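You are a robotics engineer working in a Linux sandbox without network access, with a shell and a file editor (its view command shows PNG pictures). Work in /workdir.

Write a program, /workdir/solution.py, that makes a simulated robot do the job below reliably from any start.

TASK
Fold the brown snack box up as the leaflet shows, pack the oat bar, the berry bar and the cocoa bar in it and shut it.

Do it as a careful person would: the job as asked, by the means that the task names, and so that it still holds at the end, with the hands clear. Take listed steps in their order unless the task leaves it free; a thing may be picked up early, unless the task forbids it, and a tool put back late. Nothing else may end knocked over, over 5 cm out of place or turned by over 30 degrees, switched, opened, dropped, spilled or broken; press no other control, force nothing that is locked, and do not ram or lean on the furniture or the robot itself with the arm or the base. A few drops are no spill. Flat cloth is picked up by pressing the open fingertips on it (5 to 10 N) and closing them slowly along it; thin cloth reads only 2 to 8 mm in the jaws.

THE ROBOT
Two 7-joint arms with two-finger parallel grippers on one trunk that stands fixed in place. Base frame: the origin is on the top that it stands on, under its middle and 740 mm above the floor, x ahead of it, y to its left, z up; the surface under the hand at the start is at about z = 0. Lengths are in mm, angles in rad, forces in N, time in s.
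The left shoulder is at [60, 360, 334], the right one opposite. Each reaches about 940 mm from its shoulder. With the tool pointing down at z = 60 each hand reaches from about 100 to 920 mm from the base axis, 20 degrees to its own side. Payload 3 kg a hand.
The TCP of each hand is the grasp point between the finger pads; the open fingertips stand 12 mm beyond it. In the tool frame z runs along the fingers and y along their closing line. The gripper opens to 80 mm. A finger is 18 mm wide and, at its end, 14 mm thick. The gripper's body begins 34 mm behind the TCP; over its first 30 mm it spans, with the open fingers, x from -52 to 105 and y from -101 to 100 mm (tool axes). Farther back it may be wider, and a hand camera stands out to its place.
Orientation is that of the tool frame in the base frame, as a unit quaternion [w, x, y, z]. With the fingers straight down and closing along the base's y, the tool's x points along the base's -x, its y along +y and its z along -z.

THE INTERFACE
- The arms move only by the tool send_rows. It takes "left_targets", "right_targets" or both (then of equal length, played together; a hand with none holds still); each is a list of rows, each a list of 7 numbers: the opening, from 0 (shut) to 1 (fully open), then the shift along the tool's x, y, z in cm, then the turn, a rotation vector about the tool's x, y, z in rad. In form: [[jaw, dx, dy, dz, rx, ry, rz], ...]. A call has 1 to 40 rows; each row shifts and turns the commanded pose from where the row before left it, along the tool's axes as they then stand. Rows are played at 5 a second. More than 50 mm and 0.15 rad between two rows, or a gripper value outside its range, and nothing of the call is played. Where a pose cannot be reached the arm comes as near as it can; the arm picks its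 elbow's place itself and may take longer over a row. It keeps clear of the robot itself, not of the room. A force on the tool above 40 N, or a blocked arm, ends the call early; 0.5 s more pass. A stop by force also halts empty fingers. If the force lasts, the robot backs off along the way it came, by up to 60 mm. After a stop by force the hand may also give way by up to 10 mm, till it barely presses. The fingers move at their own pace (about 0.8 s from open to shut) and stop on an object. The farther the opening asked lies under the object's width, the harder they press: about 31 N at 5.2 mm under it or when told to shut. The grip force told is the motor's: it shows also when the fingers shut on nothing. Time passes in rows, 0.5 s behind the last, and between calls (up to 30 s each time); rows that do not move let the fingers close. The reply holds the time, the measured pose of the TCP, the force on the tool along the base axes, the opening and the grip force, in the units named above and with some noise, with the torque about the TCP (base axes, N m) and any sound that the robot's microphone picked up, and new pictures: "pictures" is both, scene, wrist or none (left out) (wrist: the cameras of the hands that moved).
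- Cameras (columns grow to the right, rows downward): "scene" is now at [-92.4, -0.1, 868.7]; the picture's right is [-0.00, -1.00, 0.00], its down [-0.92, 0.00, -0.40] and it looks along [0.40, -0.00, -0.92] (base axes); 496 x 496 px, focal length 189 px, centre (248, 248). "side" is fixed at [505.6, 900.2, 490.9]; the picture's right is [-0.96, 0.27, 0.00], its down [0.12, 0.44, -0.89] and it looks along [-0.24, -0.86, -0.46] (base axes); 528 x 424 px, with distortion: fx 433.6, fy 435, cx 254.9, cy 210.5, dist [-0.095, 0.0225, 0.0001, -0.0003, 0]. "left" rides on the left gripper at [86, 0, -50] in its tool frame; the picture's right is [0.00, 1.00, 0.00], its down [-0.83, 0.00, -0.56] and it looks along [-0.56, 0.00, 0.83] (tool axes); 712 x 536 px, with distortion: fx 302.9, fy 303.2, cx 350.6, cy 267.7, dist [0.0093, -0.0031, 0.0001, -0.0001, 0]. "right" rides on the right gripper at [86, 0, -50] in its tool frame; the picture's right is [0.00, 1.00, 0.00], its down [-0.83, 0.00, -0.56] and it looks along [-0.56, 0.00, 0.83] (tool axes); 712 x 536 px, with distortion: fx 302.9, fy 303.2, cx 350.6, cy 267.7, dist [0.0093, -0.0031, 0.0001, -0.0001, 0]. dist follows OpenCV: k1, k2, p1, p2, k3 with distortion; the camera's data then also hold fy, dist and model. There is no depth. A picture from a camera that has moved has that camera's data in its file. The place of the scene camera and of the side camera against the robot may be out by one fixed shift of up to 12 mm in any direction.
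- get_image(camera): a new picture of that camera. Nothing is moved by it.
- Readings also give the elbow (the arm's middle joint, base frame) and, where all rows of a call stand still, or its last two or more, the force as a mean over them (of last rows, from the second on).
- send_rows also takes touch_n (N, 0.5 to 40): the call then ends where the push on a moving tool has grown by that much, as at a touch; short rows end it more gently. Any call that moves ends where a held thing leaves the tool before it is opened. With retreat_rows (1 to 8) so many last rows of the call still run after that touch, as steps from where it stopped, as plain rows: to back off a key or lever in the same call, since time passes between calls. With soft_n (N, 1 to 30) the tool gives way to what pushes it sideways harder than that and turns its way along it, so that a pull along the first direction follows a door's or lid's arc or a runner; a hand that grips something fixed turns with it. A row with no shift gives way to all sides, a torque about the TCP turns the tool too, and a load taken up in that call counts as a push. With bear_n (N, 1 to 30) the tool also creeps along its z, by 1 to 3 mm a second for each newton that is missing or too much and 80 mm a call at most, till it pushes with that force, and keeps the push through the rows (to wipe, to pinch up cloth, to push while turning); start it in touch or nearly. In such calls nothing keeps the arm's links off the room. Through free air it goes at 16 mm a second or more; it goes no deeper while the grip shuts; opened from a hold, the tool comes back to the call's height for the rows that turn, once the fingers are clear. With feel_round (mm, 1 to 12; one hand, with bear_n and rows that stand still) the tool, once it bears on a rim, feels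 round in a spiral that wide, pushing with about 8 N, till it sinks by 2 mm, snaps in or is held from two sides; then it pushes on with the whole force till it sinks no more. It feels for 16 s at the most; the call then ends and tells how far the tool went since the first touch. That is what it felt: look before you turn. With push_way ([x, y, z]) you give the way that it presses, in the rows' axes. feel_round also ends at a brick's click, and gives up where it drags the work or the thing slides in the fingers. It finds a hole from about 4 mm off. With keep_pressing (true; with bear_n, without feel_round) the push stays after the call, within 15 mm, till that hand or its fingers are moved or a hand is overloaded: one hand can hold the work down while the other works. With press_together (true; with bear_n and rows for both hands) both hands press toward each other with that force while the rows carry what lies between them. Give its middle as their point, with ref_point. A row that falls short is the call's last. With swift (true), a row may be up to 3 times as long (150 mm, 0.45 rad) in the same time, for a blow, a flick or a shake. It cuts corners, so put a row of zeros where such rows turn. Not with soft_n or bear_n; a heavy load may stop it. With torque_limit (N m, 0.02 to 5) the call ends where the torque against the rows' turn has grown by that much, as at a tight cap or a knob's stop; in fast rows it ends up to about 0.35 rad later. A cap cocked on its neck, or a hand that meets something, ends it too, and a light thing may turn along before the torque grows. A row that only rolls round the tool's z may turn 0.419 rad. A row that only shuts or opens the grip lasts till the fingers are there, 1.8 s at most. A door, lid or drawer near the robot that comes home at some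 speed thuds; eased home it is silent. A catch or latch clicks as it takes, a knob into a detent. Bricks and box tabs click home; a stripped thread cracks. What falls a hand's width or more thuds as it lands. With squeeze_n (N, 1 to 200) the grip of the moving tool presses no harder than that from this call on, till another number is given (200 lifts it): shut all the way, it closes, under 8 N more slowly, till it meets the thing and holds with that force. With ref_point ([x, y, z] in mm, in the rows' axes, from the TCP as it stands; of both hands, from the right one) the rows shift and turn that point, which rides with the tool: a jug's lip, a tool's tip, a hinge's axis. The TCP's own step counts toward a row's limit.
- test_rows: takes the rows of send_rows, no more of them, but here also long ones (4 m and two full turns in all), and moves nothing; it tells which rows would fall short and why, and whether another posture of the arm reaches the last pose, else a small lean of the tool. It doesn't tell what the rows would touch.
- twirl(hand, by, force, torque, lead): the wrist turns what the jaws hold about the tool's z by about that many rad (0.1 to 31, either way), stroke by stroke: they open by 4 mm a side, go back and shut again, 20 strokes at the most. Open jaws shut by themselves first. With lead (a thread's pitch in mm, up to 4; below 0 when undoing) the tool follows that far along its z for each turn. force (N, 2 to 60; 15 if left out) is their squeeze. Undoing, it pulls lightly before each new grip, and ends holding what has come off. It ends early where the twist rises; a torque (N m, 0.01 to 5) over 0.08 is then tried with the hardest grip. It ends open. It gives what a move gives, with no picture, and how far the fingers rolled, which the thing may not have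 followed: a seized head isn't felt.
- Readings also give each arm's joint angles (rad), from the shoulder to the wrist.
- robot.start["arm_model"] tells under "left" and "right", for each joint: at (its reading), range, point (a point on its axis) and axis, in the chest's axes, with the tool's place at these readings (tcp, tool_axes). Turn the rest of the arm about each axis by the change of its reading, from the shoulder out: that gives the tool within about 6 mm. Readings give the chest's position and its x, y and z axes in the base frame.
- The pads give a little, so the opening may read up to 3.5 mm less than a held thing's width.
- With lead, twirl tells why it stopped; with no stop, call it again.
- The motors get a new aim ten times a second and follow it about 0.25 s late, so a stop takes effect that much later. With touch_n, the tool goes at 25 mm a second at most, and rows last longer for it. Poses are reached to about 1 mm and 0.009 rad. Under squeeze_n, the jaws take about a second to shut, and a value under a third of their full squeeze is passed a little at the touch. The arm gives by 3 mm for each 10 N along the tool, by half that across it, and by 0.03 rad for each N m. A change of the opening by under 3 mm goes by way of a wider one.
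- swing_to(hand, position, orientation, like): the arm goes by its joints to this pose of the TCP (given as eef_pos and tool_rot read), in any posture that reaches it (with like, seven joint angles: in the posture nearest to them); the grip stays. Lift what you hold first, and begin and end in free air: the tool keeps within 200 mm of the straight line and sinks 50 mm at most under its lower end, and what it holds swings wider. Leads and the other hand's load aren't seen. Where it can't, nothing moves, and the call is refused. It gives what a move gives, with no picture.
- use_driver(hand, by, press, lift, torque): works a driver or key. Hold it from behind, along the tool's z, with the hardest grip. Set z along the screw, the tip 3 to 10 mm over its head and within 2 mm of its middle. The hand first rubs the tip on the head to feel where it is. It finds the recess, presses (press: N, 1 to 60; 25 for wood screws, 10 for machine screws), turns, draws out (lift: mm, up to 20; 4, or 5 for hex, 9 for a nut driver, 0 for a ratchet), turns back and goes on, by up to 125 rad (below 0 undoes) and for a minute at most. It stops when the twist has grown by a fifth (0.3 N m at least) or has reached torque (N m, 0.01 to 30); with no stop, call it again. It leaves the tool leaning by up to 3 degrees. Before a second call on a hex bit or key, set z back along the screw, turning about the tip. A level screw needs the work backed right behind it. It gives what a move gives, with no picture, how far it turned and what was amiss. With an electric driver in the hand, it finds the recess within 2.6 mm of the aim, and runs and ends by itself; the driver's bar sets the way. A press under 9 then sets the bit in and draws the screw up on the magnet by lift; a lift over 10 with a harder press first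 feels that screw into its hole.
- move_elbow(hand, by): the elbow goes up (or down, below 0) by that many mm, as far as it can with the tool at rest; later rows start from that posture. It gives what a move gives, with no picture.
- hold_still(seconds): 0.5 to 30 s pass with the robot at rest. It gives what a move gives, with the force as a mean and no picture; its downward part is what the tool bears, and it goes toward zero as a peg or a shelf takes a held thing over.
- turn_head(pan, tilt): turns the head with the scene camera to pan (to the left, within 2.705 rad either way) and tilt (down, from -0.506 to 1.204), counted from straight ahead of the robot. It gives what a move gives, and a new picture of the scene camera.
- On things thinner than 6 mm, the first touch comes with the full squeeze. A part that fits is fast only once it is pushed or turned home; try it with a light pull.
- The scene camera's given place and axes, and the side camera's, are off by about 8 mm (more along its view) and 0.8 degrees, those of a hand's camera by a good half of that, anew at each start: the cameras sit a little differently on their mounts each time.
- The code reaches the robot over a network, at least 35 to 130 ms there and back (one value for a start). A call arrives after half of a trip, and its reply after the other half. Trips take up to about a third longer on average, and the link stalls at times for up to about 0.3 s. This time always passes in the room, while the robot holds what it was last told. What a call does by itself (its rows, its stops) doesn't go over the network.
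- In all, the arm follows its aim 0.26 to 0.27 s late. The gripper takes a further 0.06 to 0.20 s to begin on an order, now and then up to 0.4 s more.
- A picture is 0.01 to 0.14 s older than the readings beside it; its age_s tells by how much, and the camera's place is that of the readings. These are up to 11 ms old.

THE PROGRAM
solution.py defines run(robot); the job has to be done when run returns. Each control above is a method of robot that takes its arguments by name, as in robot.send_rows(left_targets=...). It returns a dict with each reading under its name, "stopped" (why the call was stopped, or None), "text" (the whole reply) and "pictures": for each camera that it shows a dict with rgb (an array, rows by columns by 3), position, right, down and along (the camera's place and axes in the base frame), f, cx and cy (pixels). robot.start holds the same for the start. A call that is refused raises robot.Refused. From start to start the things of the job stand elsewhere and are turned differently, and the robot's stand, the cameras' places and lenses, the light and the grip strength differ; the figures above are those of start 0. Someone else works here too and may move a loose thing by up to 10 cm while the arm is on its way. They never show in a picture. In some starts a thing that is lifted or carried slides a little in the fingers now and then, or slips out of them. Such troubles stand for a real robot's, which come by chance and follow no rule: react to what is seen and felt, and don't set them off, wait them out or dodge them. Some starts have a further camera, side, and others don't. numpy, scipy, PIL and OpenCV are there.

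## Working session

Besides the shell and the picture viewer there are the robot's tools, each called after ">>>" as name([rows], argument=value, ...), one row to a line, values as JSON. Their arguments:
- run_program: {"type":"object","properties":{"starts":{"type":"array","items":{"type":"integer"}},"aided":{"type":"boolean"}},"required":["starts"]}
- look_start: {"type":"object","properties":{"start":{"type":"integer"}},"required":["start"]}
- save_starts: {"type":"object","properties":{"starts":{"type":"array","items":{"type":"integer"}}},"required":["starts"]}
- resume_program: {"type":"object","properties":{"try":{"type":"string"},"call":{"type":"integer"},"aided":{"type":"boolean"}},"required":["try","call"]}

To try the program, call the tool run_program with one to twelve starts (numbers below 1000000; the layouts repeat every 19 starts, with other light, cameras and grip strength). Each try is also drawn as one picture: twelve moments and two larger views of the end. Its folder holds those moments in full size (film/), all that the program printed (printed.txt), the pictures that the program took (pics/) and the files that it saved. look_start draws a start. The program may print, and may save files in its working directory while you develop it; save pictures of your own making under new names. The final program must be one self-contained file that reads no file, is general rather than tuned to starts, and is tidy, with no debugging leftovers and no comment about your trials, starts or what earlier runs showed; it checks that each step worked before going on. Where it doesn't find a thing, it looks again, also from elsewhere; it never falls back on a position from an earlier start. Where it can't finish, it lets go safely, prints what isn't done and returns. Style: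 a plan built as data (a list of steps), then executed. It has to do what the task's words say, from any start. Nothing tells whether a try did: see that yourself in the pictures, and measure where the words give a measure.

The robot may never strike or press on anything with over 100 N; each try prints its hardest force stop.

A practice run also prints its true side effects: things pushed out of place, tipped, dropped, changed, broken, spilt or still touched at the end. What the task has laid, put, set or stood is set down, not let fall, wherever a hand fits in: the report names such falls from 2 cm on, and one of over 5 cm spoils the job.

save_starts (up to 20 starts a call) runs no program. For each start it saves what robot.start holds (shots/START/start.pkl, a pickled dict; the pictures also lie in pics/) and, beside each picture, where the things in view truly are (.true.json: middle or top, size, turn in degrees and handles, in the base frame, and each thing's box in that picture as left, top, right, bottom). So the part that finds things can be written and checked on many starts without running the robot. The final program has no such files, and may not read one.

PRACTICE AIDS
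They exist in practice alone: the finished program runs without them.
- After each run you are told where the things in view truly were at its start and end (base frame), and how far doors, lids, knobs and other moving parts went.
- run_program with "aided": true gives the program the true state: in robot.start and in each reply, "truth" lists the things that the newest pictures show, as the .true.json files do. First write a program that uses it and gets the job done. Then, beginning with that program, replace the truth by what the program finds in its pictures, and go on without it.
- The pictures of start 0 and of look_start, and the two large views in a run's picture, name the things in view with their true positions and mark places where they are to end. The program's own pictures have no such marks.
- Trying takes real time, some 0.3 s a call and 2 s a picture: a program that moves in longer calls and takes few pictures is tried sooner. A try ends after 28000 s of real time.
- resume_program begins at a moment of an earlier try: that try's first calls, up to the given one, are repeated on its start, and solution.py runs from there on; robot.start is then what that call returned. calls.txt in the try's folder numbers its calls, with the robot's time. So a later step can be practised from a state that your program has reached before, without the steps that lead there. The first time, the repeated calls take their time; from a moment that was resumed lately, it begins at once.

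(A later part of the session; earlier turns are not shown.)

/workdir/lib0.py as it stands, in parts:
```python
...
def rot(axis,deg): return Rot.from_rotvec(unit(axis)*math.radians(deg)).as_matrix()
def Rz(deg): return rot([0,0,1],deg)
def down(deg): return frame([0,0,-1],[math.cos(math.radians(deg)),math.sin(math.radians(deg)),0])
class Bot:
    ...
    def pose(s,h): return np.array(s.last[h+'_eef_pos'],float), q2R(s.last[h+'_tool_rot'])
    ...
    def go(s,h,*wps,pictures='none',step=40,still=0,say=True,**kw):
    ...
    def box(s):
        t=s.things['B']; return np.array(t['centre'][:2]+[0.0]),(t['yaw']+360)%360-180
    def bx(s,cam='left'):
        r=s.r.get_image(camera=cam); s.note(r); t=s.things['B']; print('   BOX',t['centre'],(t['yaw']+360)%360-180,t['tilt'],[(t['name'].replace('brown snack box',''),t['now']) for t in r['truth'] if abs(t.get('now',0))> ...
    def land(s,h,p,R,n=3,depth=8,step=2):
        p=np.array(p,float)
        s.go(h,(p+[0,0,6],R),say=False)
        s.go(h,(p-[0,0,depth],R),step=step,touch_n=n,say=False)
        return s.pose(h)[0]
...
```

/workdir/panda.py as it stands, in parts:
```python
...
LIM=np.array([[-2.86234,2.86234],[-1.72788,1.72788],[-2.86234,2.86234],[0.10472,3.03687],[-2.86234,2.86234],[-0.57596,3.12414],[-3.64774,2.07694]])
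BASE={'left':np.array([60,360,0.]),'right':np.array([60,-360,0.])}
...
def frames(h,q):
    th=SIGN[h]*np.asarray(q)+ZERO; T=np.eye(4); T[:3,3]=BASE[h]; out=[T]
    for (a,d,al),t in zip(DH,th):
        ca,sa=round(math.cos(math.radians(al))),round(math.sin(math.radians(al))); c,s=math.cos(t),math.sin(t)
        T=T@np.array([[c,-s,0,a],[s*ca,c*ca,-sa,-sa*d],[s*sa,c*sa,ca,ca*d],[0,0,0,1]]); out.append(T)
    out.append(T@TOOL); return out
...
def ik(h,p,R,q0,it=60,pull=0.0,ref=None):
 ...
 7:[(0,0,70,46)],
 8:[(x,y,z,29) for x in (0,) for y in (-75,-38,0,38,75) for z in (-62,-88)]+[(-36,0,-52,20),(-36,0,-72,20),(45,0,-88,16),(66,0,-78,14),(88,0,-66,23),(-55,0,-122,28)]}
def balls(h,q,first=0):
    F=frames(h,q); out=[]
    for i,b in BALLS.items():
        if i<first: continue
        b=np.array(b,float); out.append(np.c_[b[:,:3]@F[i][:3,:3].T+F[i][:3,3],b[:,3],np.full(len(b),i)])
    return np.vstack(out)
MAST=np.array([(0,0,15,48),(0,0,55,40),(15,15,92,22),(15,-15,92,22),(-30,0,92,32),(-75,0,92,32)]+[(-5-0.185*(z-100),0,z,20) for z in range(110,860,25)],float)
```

View /workdir/pics/m.png

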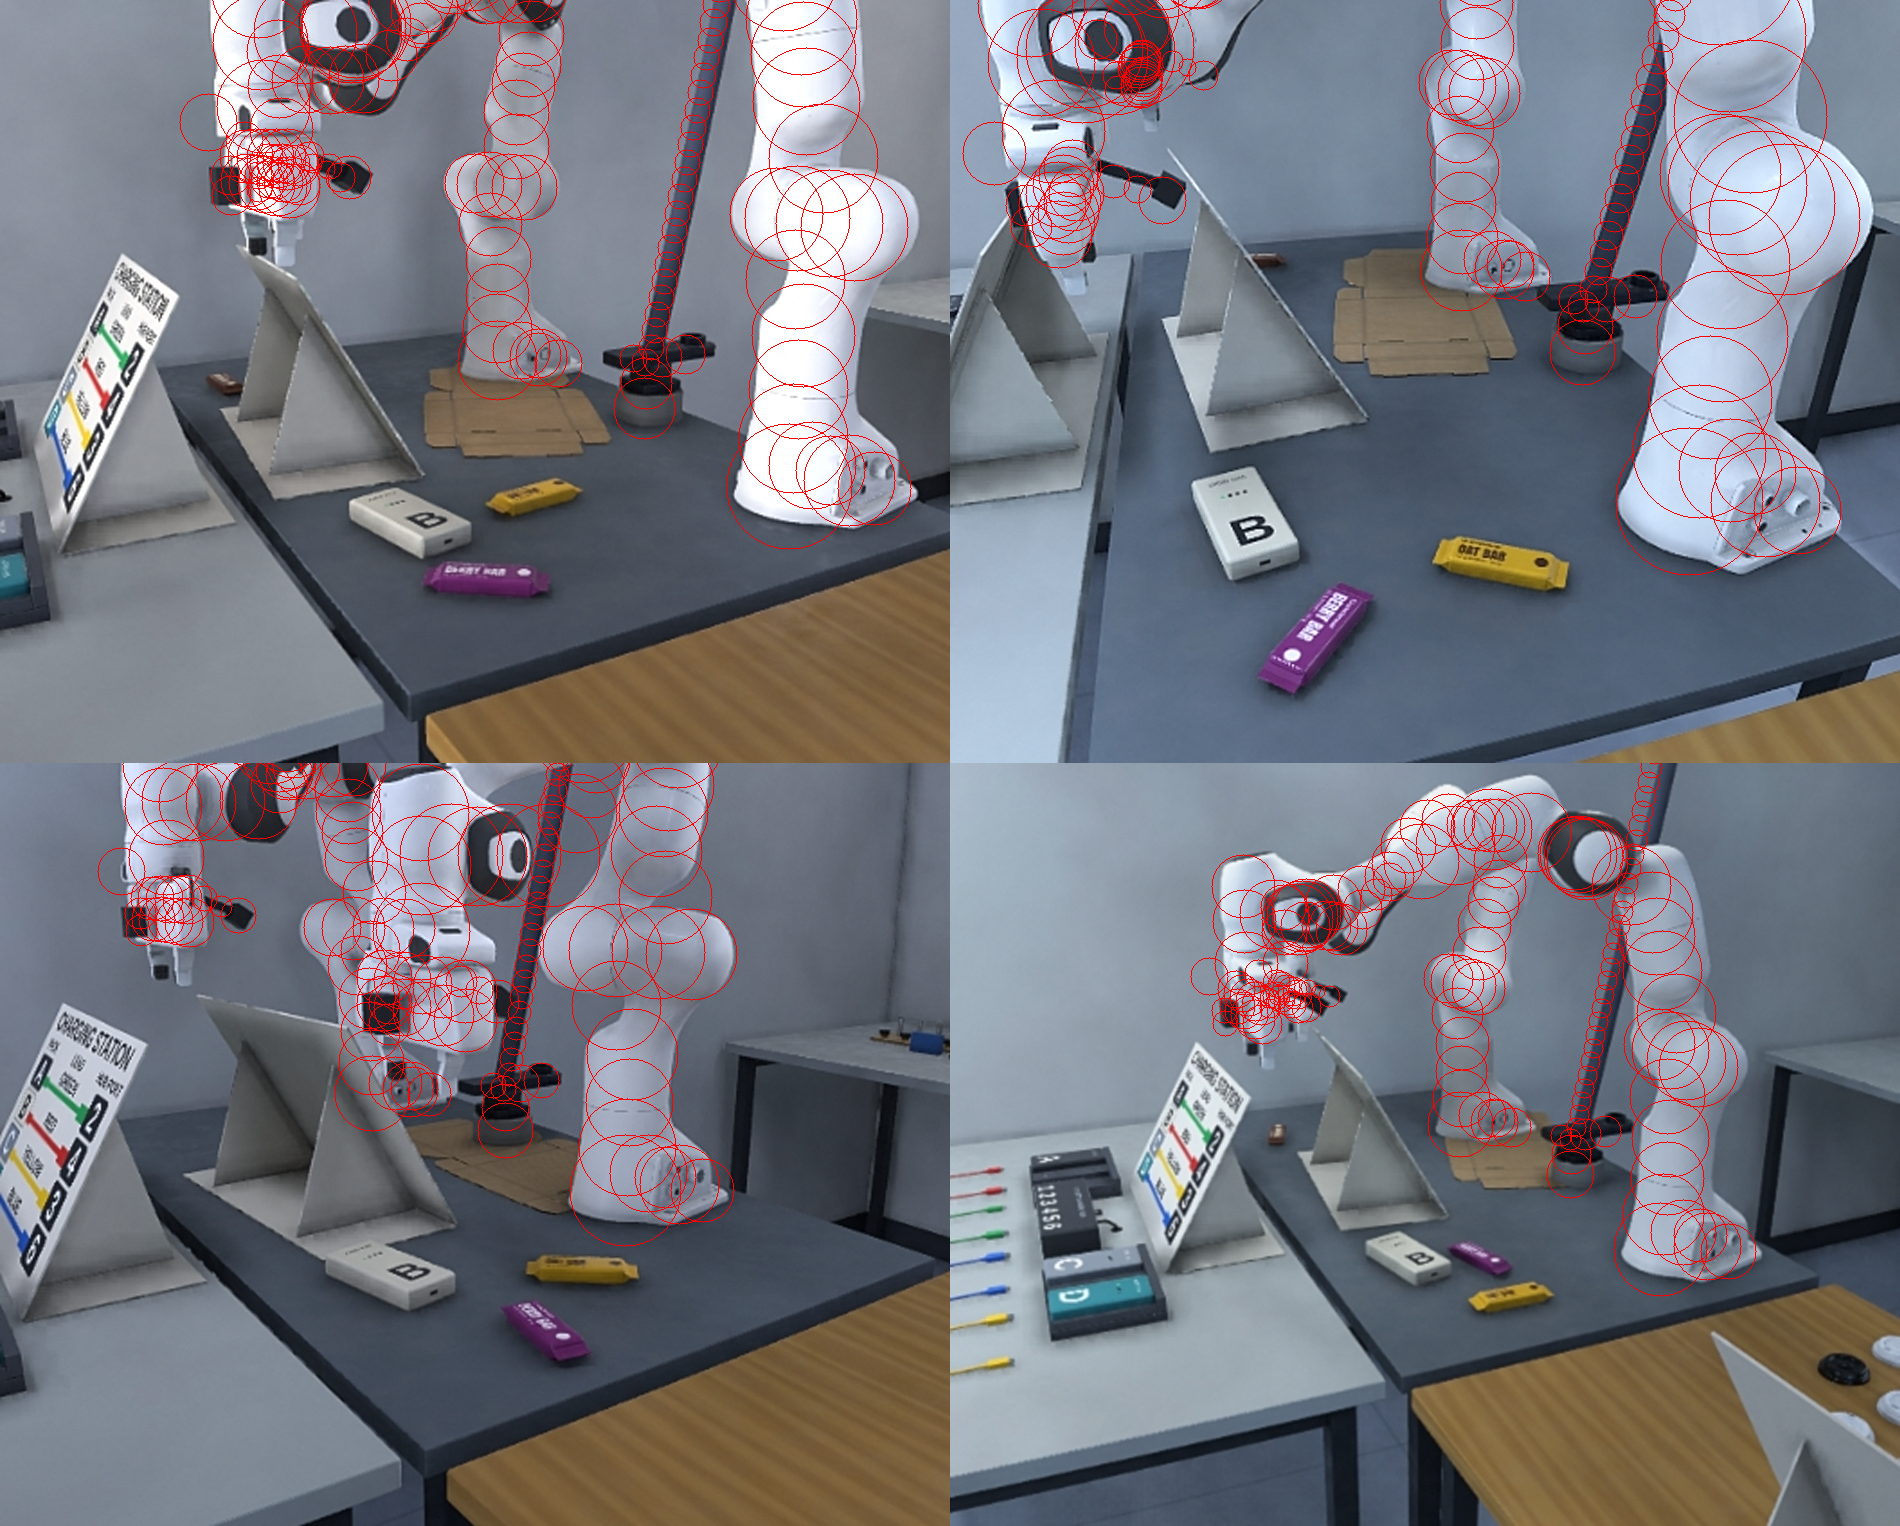

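```bash
cd /workdir; python3 - <<'E'
s=open('panda.py').read()
s=s.replace("(88,0,-66,23),(-55,0,-122,28)]","(88,0,-66,23),(0,55,-122,28),(0,-55,-122,28)]")
s=s.replace("(15,15,92,22),(15,-15,92,22),(-30,0,92,32),(-75,0,92,32)]","(50,10,90,18),(50,-10,90,18),(20,0,90,28),(-20,0,90,28),(-60,0,90,28),(-100,0,90,28)]").replace("-5-0.185*(z-100)","-6-0.195*(z-100)")
open('panda.py','w').write(s)
E
cat lib0.py > solution.py; cat >> solution.py <<'E'
def run(robot):
    b=Bot(robot)
    c,a=b.box()
    h='left' if c[1]<50 else 'right'; sg=1 if h=='left' else -1
    b.go(h,(b.cmd[h][0]*[1,1,0]+[0,0,380],down(180)),say=False)
    b.go(h,([230,0,380],down(180)),([200,0,150],down(180)),say=False)
    def drag(tag,R,jaw,N,d,turn,step=4,at=(0,0),zt=15.3):
        nonlocal c,a
        B=Rz(a); b.jaw[h]=jaw
        p=c+B@[at[0],at[1],0]
        b.go(h,(p+[0,0,zt+60],R),(p+[0,0,zt+20],R),say=False,still=3)
        q=b.land(h,p+[0,0,zt],R)
        b.go(h,b.cmd[h],still=8,bear_n=N,say=False); F0=b.last[h+'_contact_force']; p0,R0=b.pose(h)
        n=max(1,int(max(np.linalg.norm(d)/step,abs(turn)/2)))
        b.go(h,*[(b.cmd[h][0]+np.array([d[0],d[1],0])*k/n,Rz(turn*k/n)@R) for k in range(1,n+1)],bear_n=N,say=False)
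        p1,R1=b.pose(h); F=b.last[h+'_contact_force']; T=b.last[h+'_wrist_torque']
        b.cmd[h]=b.pose(h)
        b.go(h,(p1+[0,0,45],R1),say=False)
        c0,a0=c,a; c,a=b.bx(h)
        print(tag,'N',N,'z',q[2],'hand',p1-p0,'card',c+Rz(a)@[at[0],at[1],0]-p,'turn',turn,a-a0,'F',F0,F,T)
    T=rot([1,0,0],4)@down(90*sg)
    if abs(c[1])<50:
        drag('free',T,0,6,(-20,0),0,zt=16.3)
        drag('free',T,0,6,(0,40),0,zt=16.3)
        drag('free',T,0,10,(0,-40),0,zt=16.3)
        drag('free',T,0,3,(0,40),0,zt=16.3)
        drag('free',T,0,8,(0,-80),0,zt=16.3)
        drag('free',T,0,6,(-30,0),0,zt=16.3,at=(0,120))
        drag('free',T,0,6,(-30,0),0,zt=16.3,at=(0,-200))
    elif h=='left':
        drag('under',T,0,6,(20,40),0,zt=16.3,at=(70,60))
        drag('under',T,0,10,(20,40),0,zt=16.3,at=(70,40))
        drag('under',T,0,8,(20,80),0,zt=16.3,at=(60,0))
    else:
        drag('under',T,0,6,(20,-40),0,zt=16.3,at=(75,-70))
        drag('under',T,0,10,(20,-40),0,zt=16.3,at=(70,-70))
        drag('under',T,0,8,(20,-80),0,zt=16.3,at=(60,-40))
E
```

```text
(no output)
```

>>> run_program(starts=[10,7,14], aided=true)

```text
start 10: the program ran to its end; ended at 73 s after 51 calls; force stops 2, the hardest at 40 N; side effects: none; picture: runs/025_start10/film.png
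truly, at the start (base frame, mm): brown snack box middle [217.0, 30.0, 2.0], turned -166.0 degrees; oat bar middle [255.0, 363.0, 10.0], turned 72.0 degrees; brown snack box inside top [218.0, 28.0, 3.0], turned -166.0 degrees; berry bar middle [217.0, 560.0, 10.0], turned 34.0 degrees; cocoa bar middle [477.0, -320.0, 10.0], turned -60.0 degrees; leaflet middle [462.0, 45.0, 133.0], turned -83.0 degrees; brown snack box left back ear middle [351.0, -55.0, 2.0], turned to 0.0 degrees (shut 90.0, open 0.0); battery pack middle [500.0, 370.0, 13.0], turned -168.0 degrees; brown snack box left side middle [324.0, 56.0, 2.0], turned to 0.0 degrees (shut 90.0, open 0.0); brown snack box left lid wing middle [369.0, -168.0, 2.0], turned to 0.0 degrees (shut 90.0, open 0.0); charging chart middle [761.0, 50.0, 133.0], turned 90.0 degrees; brown snack box back wall middle [245.0, -82.0, 2.0], turned to -0.0 degrees (shut 90.0, open 0.0); brown snack box left front ear middle [296.0, 170.0, 2.0], turned to -0.0 degrees (shut 90.0, open 0.0); brown snack box lid middle [271.0, -189.0, 2.0], turned to 0.0 degrees (shut 90.0, open 0.0)
truly, at the end (base frame, mm): brown snack box middle [192.0, 45.0, 2.0], turned -164.0 degrees; oat bar middle [255.0, 363.0, 10.0], turned 72.0 degrees; brown snack box inside top [192.0, 43.0, 3.0], turned -164.0 degrees; berry bar middle [217.0, 560.0, 10.0], turned 34.0 degrees; cocoa bar middle [477.0, -320.0, 10.0], turned -60.0 degrees; brown snack box right side middle [86.0, 15.0, 2.0], turned to 0.1 degrees (shut 90.0, open 0.0); brown snack box front wall middle [160.0, 156.0, 2.0], turned to 0.0 degrees (shut 90.0, open 0.0); brown snack box wall top middle [153.0, 182.0, 2.0], turned to -0.0 degrees (shut 90.0, open 0.0); brown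 snack box right front ear middle [54.0, 128.0, 2.0], turned to 0.0 degrees (shut 90.0, open 0.0); brown snack box back wall middle [224.0, -66.0, 2.0], turned to 0.0 degrees (shut 90.0, open 0.0); brown snack box left side middle [298.0, 76.0, 2.0], turned to 0.1 degrees (shut 90.0, open 0.0); brown snack box inner wall middle [145.0, 207.0, 2.0], turned to -0.0 degrees (shut 90.0, open 0.0); brown snack box right back ear middle [118.0, -95.0, 2.0], turned to 0.1 degrees (shut 90.0, open 0.0); brown snack box left front ear middle [265.0, 188.0, 2.0], turned to 0.0 degrees (shut 90.0, open 0.0); brown snack box left back ear middle [329.0, -35.0, 2.0], turned to 0.1 degrees (shut 90.0, open 0.0); leaflet middle [462.0, 45.0, 133.0], turned -83.0 degrees
truly, parts that move: brown snack box left back ear turns from 90 (shut) to 0 (open) degrees: 0 at the start, 0 to 0.1 on the way, 0.1 at the end; brown snack box left side turns from 90 (shut) to 0 (open) degrees: 0 at the start, 0 to 0.1 on the way, 0.1 at the end; brown snack box left lid wing turns from 90 (shut) to 0 (open) degrees: 0 at the start, 0 to 0 on the way, 0 at the end; brown snack box back wall turns from 90 (shut) to 0 (open) degrees: -0 at the start, -0 to -0 on the way, 0 at the end; brown snack box left front ear turns from 90 (shut) to 0 (open) degrees: -0 at the start, -0 to -0 on the way, 0 at the end; brown snack box lid turns from 90 (shut) to 0 (open) degrees: 0 at the start, 0 to 0 on the way, -0 at the end; brown snack box right side turns from 90 (shut) to 0 (open) degrees: 0 at the start, 0 to 0.1 on the way, 0.1 at the end; brown snack box right back ear turns from 90 (shut) to 0 (open) degrees: 0 at the start, 0 to 0.1 on the way, 0.1 at the end
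   BOX [204.0, 29.0, 2.0] 15.0 0 []
free N 6 z 15.8 hand [-19.7  -0.4   0. ] card [-13.  -1.   0.] turn 0 1.0 F [-1.6, 1.4, 3.8] [1.8, 1.3, 6.8] [-0.01, -0.01, 0.0]
   BOX [205.0, 39.0, 2.0] 15.0 0 []
free N 6 z 16.0 hand [-0.3 40.1 -0.2] card [ 1. 10.  0.] turn 0 0.0 F [-0.7, 0.9, 5.5] [-2.1, -0.6, 6.7] [-0.04, 0.04, 0.04]
   > stopped in row 3 (left hand): the force on the tool passed its limit at 40 N (the readings are from after the 
   BOX [206.0, 37.0, 2.0] 15.0 0 []
free N 10 z 16.0 hand [-0.9 -4.1  0. ] card [ 1. -2.  0.] turn 0 0.0 F [-1.2, 1.9, 6.8] [0.0, 0.1, 0.4] [-0.01, -0.02, 0.02]
   BOX [206.0, 47.0, 2.0] 15.0 0 []
free N 3 z 16.1 hand [-0.6 39.3 -0.3] card [ 0. 10.  0.] turn 0 0.0 F [0.1, 0.4, 0.3] [-0.9, -1.1, 3.7] [-0.06, 0.02, 0.01]
   > stopped in row 3 (left hand): the force on the tool passed its limit at 40 N (the readings are from after the 
   BOX [207.0, 45.0, 2.0] 15.0 0 []
free N 8 z 16.0 hand [ 0.7 -4.8 -0.1] card [ 1. -2.  0.] turn 0 0.0 F [-1.6, 0.8, 6.8] [-0.3, 0.2, 0.7] [0.02, 0.03, 0.04]
   > left hand out of reach, approached as far as the arm can: row 4 (row 4: joint 4 at its end (1 is at the should
   > left hand out of reach, approached as far as the arm can: row 2 (row 2: joint 4 at its end (1 is at the should
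   BOX [207.0, 45.0, 2.0] 15.0 0 []
free N 6 z 46.9 hand [-29.5   1.1 -11.3] card [0. 0. 0.] turn 0 0.0 F [0.5, 0.0, -0.3] [0.5, 0.1, 0.6] [-0.01, -0.01, -0.01]
   > left hand out of reach, approached as far as the arm can: row 4 (row 4: the arm would meet the robot's body; s
   > stopped in row 7 (left hand): the arm was blocked (hand on something outside); the commanded pose is now the m
   BOX [192.0, 45.0, 2.0] 16.0 0 []
free N 6 z 25.9 hand [-21.8   0.6  -0.1] card [-11.64   0.93   0.  ] turn 0 1.0 F [-0.9, 1.0, 7.7] [0.1, 0.3, 1.2] [-0.01, 0.01, 0.03]

start 7: the program ran to its end; ended at 39 s after 23 calls; force stops 0; side effects: none; picture: runs/025_start7/film.png
truly, at the start (base frame, mm): brown snack box middle [89.0, -167.0, 2.0], turned 177.0 degrees; oat bar middle [234.0, 219.0, 10.0], turned -88.0 degrees; brown snack box inside top [89.0, -169.0, 3.0], turned 177.0 degrees; berry bar middle [334.0, 353.0, 10.0], turned 170.0 degrees; cocoa bar middle [393.0, -564.0, 10.0], turned -126.0 degrees; charging chart middle [761.0, -150.0, 133.0], turned 90.0 degrees; leaflet middle [405.0, -145.0, 133.0], turned -94.0 degrees; battery pack middle [500.0, 170.0, 13.0], turned -168.0 degrees; brown snack box left lid wing middle [177.0, -400.0, 2.0], turned to 0.0 degrees (shut 90.0, open 0.0); brown snack box left back ear middle [193.0, -287.0, 2.0], turned to 0.0 degrees (shut 90.0, open 0.0)
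truly, at the end (base frame, mm): brown snack box middle [126.0, -76.0, 2.0], turned 179.0 degrees; oat bar middle [234.0, 219.0, 10.0], turned -88.0 degrees; brown snack box inside top [126.0, -78.0, 3.0], turned 179.0 degrees; berry bar middle [334.0, 353.0, 10.0], turned 170.0 degrees; cocoa bar middle [393.0, -564.0, 10.0], turned -126.0 degrees; brown snack box left side middle [237.0, -78.0, 2.0], turned to 0.1 degrees (shut 90.0, open 0.0); brown snack box left front ear middle [238.0, 40.0, 2.0], turned to 0.0 degrees (shut 90.0, open 0.0); brown snack box front wall middle [128.0, 39.0, 2.0], turned to 0.0 degrees (shut 90.0, open 0.0); brown snack box wall top middle [129.0, 66.0, 2.0], turned to -0.0 degrees (shut 90.0, open 0.0); brown snack box left back ear middle [235.0, -192.0, 2.0], turned to 0.1 degrees (shut 90.0, open 0.0); brown snack box back wall middle [125.0, -191.0, 2.0], turned to 0.0 degrees (shut 90.0, open 0.0); brown snack box inner wall middle [129.0, 93.0, 2.0], turned to -0.0 degrees (shut 90.0, open 0.0); brown snack box right side middle [16.0, -74.0, 2.0], turned to 0.1 degrees (shut 90.0, open 0.0); brown snack box right front ear middle [18.0, 43.0, 2.0], turned to 0.0 degrees (shut 90.0, open 0.0); leaflet middle [405.0, -145.0, 133.0], turned -94.0 degrees; brown snack box right back ear middle [15.0, -189.0, 2.0], turned to 0.2 degrees (shut 90.0, open 0.0)
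truly, parts that move: brown snack box left lid wing turns from 90 (shut) to 0 (open) degrees: 0 at the start, 0 to 0 on the way, 0 at the end; brown snack box left back ear turns from 90 (shut) to 0 (open) degrees: 0 at the start, 0 to 0.1 on the way, 0.1 at the end; brown snack box left front ear turns from 90 (shut) to 0 (open) degrees: -0 at the start, -0 to -0 on the way, 0 at the end; brown snack box inner wall turns from 90 (shut) to 0 (open) degrees: 0 at the start, 0 to 0 on the way, -0 at the end; brown snack box wall top turns from 90 (shut) to 0 (open) degrees: -0 at the start, -0 to -0 on the way, -0 at the end; brown snack box front wall turns from 90 (shut) to 0 (open) degrees: -0 at the start, -0 to -0 on the way, 0 at the end; brown snack box left side turns from 90 (shut) to 0 (open) degrees: 0 at the start, 0 to 0.1 on the way, 0.1 at the end; brown snack box right front ear turns from 90 (shut) to 0 (open) degrees: -0 at the start, -0 to -0 on the way, 0 at the end
   BOX [98.0, -151.0, 2.0] -4.0 0 []
under N 6 z 15.8 hand [19.2 39.2  0.2] card [ 9.97 14.72  0.  ] turn 0 -1.0 F [-1.1, 1.7, 6.6] [-1.3, -1.8, 6.7] [-0.06, 0.04, -0.04]
   BOX [111.0, -133.0, 2.0] -3.0 0 []
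under N 10 z 16.2 hand [19.3 37.7  0. ] card [12.38 19.26  0.  ] turn 0 1.0 F [-0.9, 1.9, 10.3] [-3.5, -0.9, 9.9] [-0.11, 0.0, -0.05]
   BOX [126.0, -76.0, 2.0] -1.0 0 []
under N 8 z 16.1 hand [19.5 78.3 -0.3] card [15.07 59.09  0.  ] turn 0 2.0 F [-1.1, 3.1, 8.3] [-3.1, -2.7, 6.8] [-0.07, 0.04, -0.01]

start 14: the program ran to its end; ended at 39 s after 23 calls; force stops 0; side effects: none; picture: runs/025_start14/film.png
truly, at the start (base frame, mm): brown snack box middle [56.0, 173.0, 2.0], turned 179.0 degrees; oat bar middle [236.0, 418.0, 10.0], turned 35.0 degrees; brown snack box inside top [56.0, 171.0, 3.0], turned 179.0 degrees; berry bar middle [380.0, 563.0, 10.0], turned -178.0 degrees; cocoa bar middle [337.0, -258.0, 10.0], turned -166.0 degrees; charging chart middle [711.0, 100.0, 133.0], turned 90.0 degrees; leaflet middle [434.0, 100.0, 133.0], turned -92.0 degrees; battery pack middle [450.0, 420.0, 13.0], turned -168.0 degrees
truly, at the end (base frame, mm): brown snack box middle [111.0, 54.0, 2.0], turned 174.0 degrees; oat bar middle [236.0, 418.0, 10.0], turned 35.0 degrees; brown snack box inside top [110.0, 53.0, 3.0], turned 174.0 degrees; berry bar middle [380.0, 563.0, 10.0], turned -178.0 degrees; brown snack box left back ear middle [209.0, -71.0, 2.0], turned to 0.1 degrees (shut 90.0, open 0.0); brown snack box left side middle [220.0, 43.0, 2.0], turned to 0.1 degrees (shut 90.0, open 0.0); brown snack box back wall middle [99.0, -60.0, 2.0], turned to 0.0 degrees (shut 90.0, open 0.0); brown snack box left lid wing middle [188.0, -183.0, 2.0], turned to 0.0 degrees (shut 90.0, open 0.0); brown snack box lid middle [88.0, -170.0, 2.0], turned to -0.0 degrees (shut 90.0, open 0.0); brown snack box left front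 ear middle [232.0, 160.0, 2.0], turned to -0.0 degrees (shut 90.0, open 0.0); brown snack box right back ear middle [-10.0, -49.0, 2.0], turned to 0.1 degrees (shut 90.0, open 0.0); brown snack box right side middle [1.0, 65.0, 2.0], turned to 0.0 degrees (shut 90.0, open 0.0); brown snack box front wall middle [122.0, 169.0, 2.0], turned to 0.1 degrees (shut 90.0, open 0.0); brown snack box wall top middle [125.0, 196.0, 2.0], turned to 0.0 degrees (shut 90.0, open 0.0); brown snack box right lid wing middle [-12.0, -163.0, 2.0], turned to 0.0 degrees (shut 90.0, open 0.0); brown snack box inner wall middle [127.0, 222.0, 2.0], turned to 0.0 degrees (shut 90.0, open 0.0)
truly, parts that move: brown snack box left back ear turns from 90 (shut) to 0 (open) degrees: 0 at the start, 0 to 0.1 on the way, 0.1 at the end; brown snack box left lid wing turns from 90 (shut) to 0 (open) degrees: 0 at the start, 0 to 0 on the way, 0 at the end; brown snack box lid turns from 90 (shut) to 0 (open) degrees: 0 at the start, -0.1 to 0 on the way, -0 at the end; brown snack box back wall turns from 90 (shut) to 0 (open) degrees: -0 at the start, -0 to 0.1 on the way, 0 at the end; brown snack box left side turns from 90 (shut) to 0 (open) degrees: 0 at the start, 0 to 0.1 on the way, 0.1 at the end; brown snack box lid flap turns from 90 (shut) to 0 (open) degrees: 0 at the start, 0 to 0 on the way, 0 at the end; brown snack box right lid wing turns from 90 (shut) to 0 (open) degrees: 0 at the start, 0 to 0 on the way, 0 at the end; brown snack box right back ear turns from 90 (shut) to 0 (open) degrees: 0 at the start, 0 to 0.1 on the way, 0.1 at the end
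   BOX [71.0, 150.0, 2.0] -2.0 0 []
under N 6 z 15.9 hand [ 19.1 -38.   -0.2] card [ 13.74 -24.28   0.  ] turn 0 -1.0 F [0.2, -1.4, 5.3] [-1.7, 3.3, 7.6] [-0.04, 0.01, -0.05]
   BOX [92.0, 114.0, 2.0] -3.0 0 []
under N 10 z 15.8 hand [ 20.  -37.5   0.1] card [ 19.73 -37.17   0.  ] turn 0 -1.0 F [-0.1, -1.6, 8.5] [-2.9, 3.0, 10.3] [-0.03, 0.02, -0.03]
   BOX [111.0, 54.0, 2.0] -6.0 0 []
under N 8 z 15.7 hand [ 19.8 -78.7   0.4] card [ 16.67 -62.97   0.  ] turn 0 -3.0 F [-0.4, -2.7, 8.9] [-0.6, 3.1, 9.0] [-0.01, 0.03, -0.04]
```

```bash
cd /workdir; cat > scan.py <<'E'
from panda import *; from lib0 import *
rng=np.random.default_rng(0)
def selfgap(B):
    lo=B[B[:,4]<=2]; hi=B[B[:,4]>=5]
    d=np.linalg.norm(lo[:,None,:3]-hi[None,:,:3],axis=2)-lo[:,None,3]-hi[None,:,3]
    lo=B[(B[:,4]==5)]; hi=B[B[:,4]==8]
    d2=np.linalg.norm(lo[:,None,:3]-hi[None,:,:3],axis=2)-lo[:,None,3]-hi[None,:,3]
    return d.min(),d2.min()
h='left'
for z in (13,60,150):
  for r in (180,210,240,270,300,330):
    p=BASE[h]+[r*0.5,-r*0.866,z]; out=[]
    for k in range(60):
        q0=LIM[:,0]+rng.random(7)*(LIM[:,1]-LIM[:,0]); q0[3]=2.7
        q,e=ik(h,p,down(120),q0,40)
        if e<0.5:
            m=np.minimum(q-LIM[:,0],LIM[:,1]-q)[:6].min(); B=balls(h,q); g=selfgap(B)
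            if g[0]>10: out.append((round(m,2),q.round(2),np.round(g),frames(h,q)[5][:3,3]-p,frames(h,q)[4][:3,3]))
    out.sort(key=lambda o:-o[0])
    print(z,r,len(out),*out[:1])
E
python3 scan.py
```

```text
13 180 0
13 210 12 (np.float64(0.27), array([ 1.24,  0.35,  0.04,  2.77,  2.55, -0.03, -2.32]), array([34., 19.]), array([-26.03, -84.06, 207.  ]), array([117.98, 182.68, 602.06]))
13 240 17 (np.float64(0.34), array([ 1.09,  0.39,  0.15,  2.68,  2.52, -0.1 , -2.34]), array([64., 20.]), array([-24.14, -84.62, 207.  ]), array([138.53, 180.98, 595.62]))
13 270 30 (np.float64(0.35), array([ 1.13,  0.41, -0.34,  2.68, -2.07, -0.15,  1.84]), array([93., 27.]), array([ 85.25,  21.85, 207.  ]), array([168.32, 194.13, 593.64]))
13 300 28 (np.float64(0.34), array([ 0.89,  0.48,  0.31,  2.49,  2.51, -0.24, -2.4 ]), array([122.,  21.]), array([-18.8 , -85.97, 207.  ]), array([176.52, 176.19, 577.51]))
13 330 31 (np.float64(0.33), array([-0.8 , -0.66,  2.21,  2.7 ,  1.56,  0.51, -1.08]), array([69., 34.]), array([-87.96,  -2.82, 207.  ]), array([-54.72, 147.78, 554.15]))
60 180 4 (np.float64(0.1), array([ 1.52,  0.14, -0.78,  2.94, -2.38, -0.14,  2.08]), array([12., 34.]), array([ 87.99,   1.54, 207.  ]), array([123.46, 260.81, 638.62]))
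60 210 1 (np.float64(0.1), array([-1.85, -0.2 ,  2.76,  2.77, -2.76, -0.2 , -3.65]), array([42., 56.]), array([ 75.43, -45.32, 207.  ]), array([127.65, 236.47, 628.66]))
60 240 5 (np.float64(0.24), array([-1.38, -0.31,  2.16,  2.8 , -2.12, -0.3 ,  1.9 ]), array([71., 28.]), array([ 86.4 ,  16.68, 207.  ]), array([ 99.86, 208.37, 620.5 ]))
60 270 23 (np.float64(0.22), array([ 1.72,  0.37, -0.89,  2.68, -2.21, -0.36,  2.06]), array([100.,  34.]), array([ 87.93,   3.41, 207.  ]), array([ 99.71, 188.86, 609.31]))
60 300 21 (np.float64(0.19), array([-2.65, -0.41, -2.4 ,  2.55,  2.36, -0.39, -2.27]), array([129.,  19.]), array([-30.32, -82.61, 207.  ]), array([194.4 , 225.82, 599.7 ]))
60 330 30 (np.float64(0.26), array([-0.28, -1.31,  1.79,  2.78,  1.69,  1.25, -0.96]), array([31., 38.]), array([-87.65,   7.89, 207.  ]), array([-215.57,  196.14,  396.24]))
150 180 0
150 210 1 (np.float64(0.05), array([-0.97,  0.25,  2.17,  2.8 ,  2.73, -0.52, -2.6 ]), array([30., 27.]), array([ -1.34, -87.99, 207.  ]), array([134.24, 347.99, 651.82]))
150 240 1 (np.float64(0.0), array([ 2.37, -0.15, -1.22,  2.69,  2.86, -0.52, -2.8 ]), array([64., 33.]), array([ 15.63, -86.6 , 207.  ]), array([127.16, 317.15, 650.73]))
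150 270 4 (np.float64(0.04), array([-1.06,  1.64,  1.66,  2.99, -1.49,  1.65,  0.89]), array([44., 18.]), array([ 31.53,  82.16, 207.  ]), array([286.7 , 594.65, 319.57]))
150 300 21 (np.float64(0.13), array([ 2.16, -1.31, -1.43,  2.91, -1.38,  1.35,  0.88]), array([71., 18.]), array([ 30.66,  82.48, 207.  ]), array([296.45, 565.06, 427.29]))
150 330 22 (np.float64(0.23), array([-0.2 , -1.47,  1.48,  2.81,  1.46,  1.51, -0.91]), array([17., 40.]), array([-87.22,  11.7 , 207.  ]), array([-231.75,  218.17,  371.81]))
```

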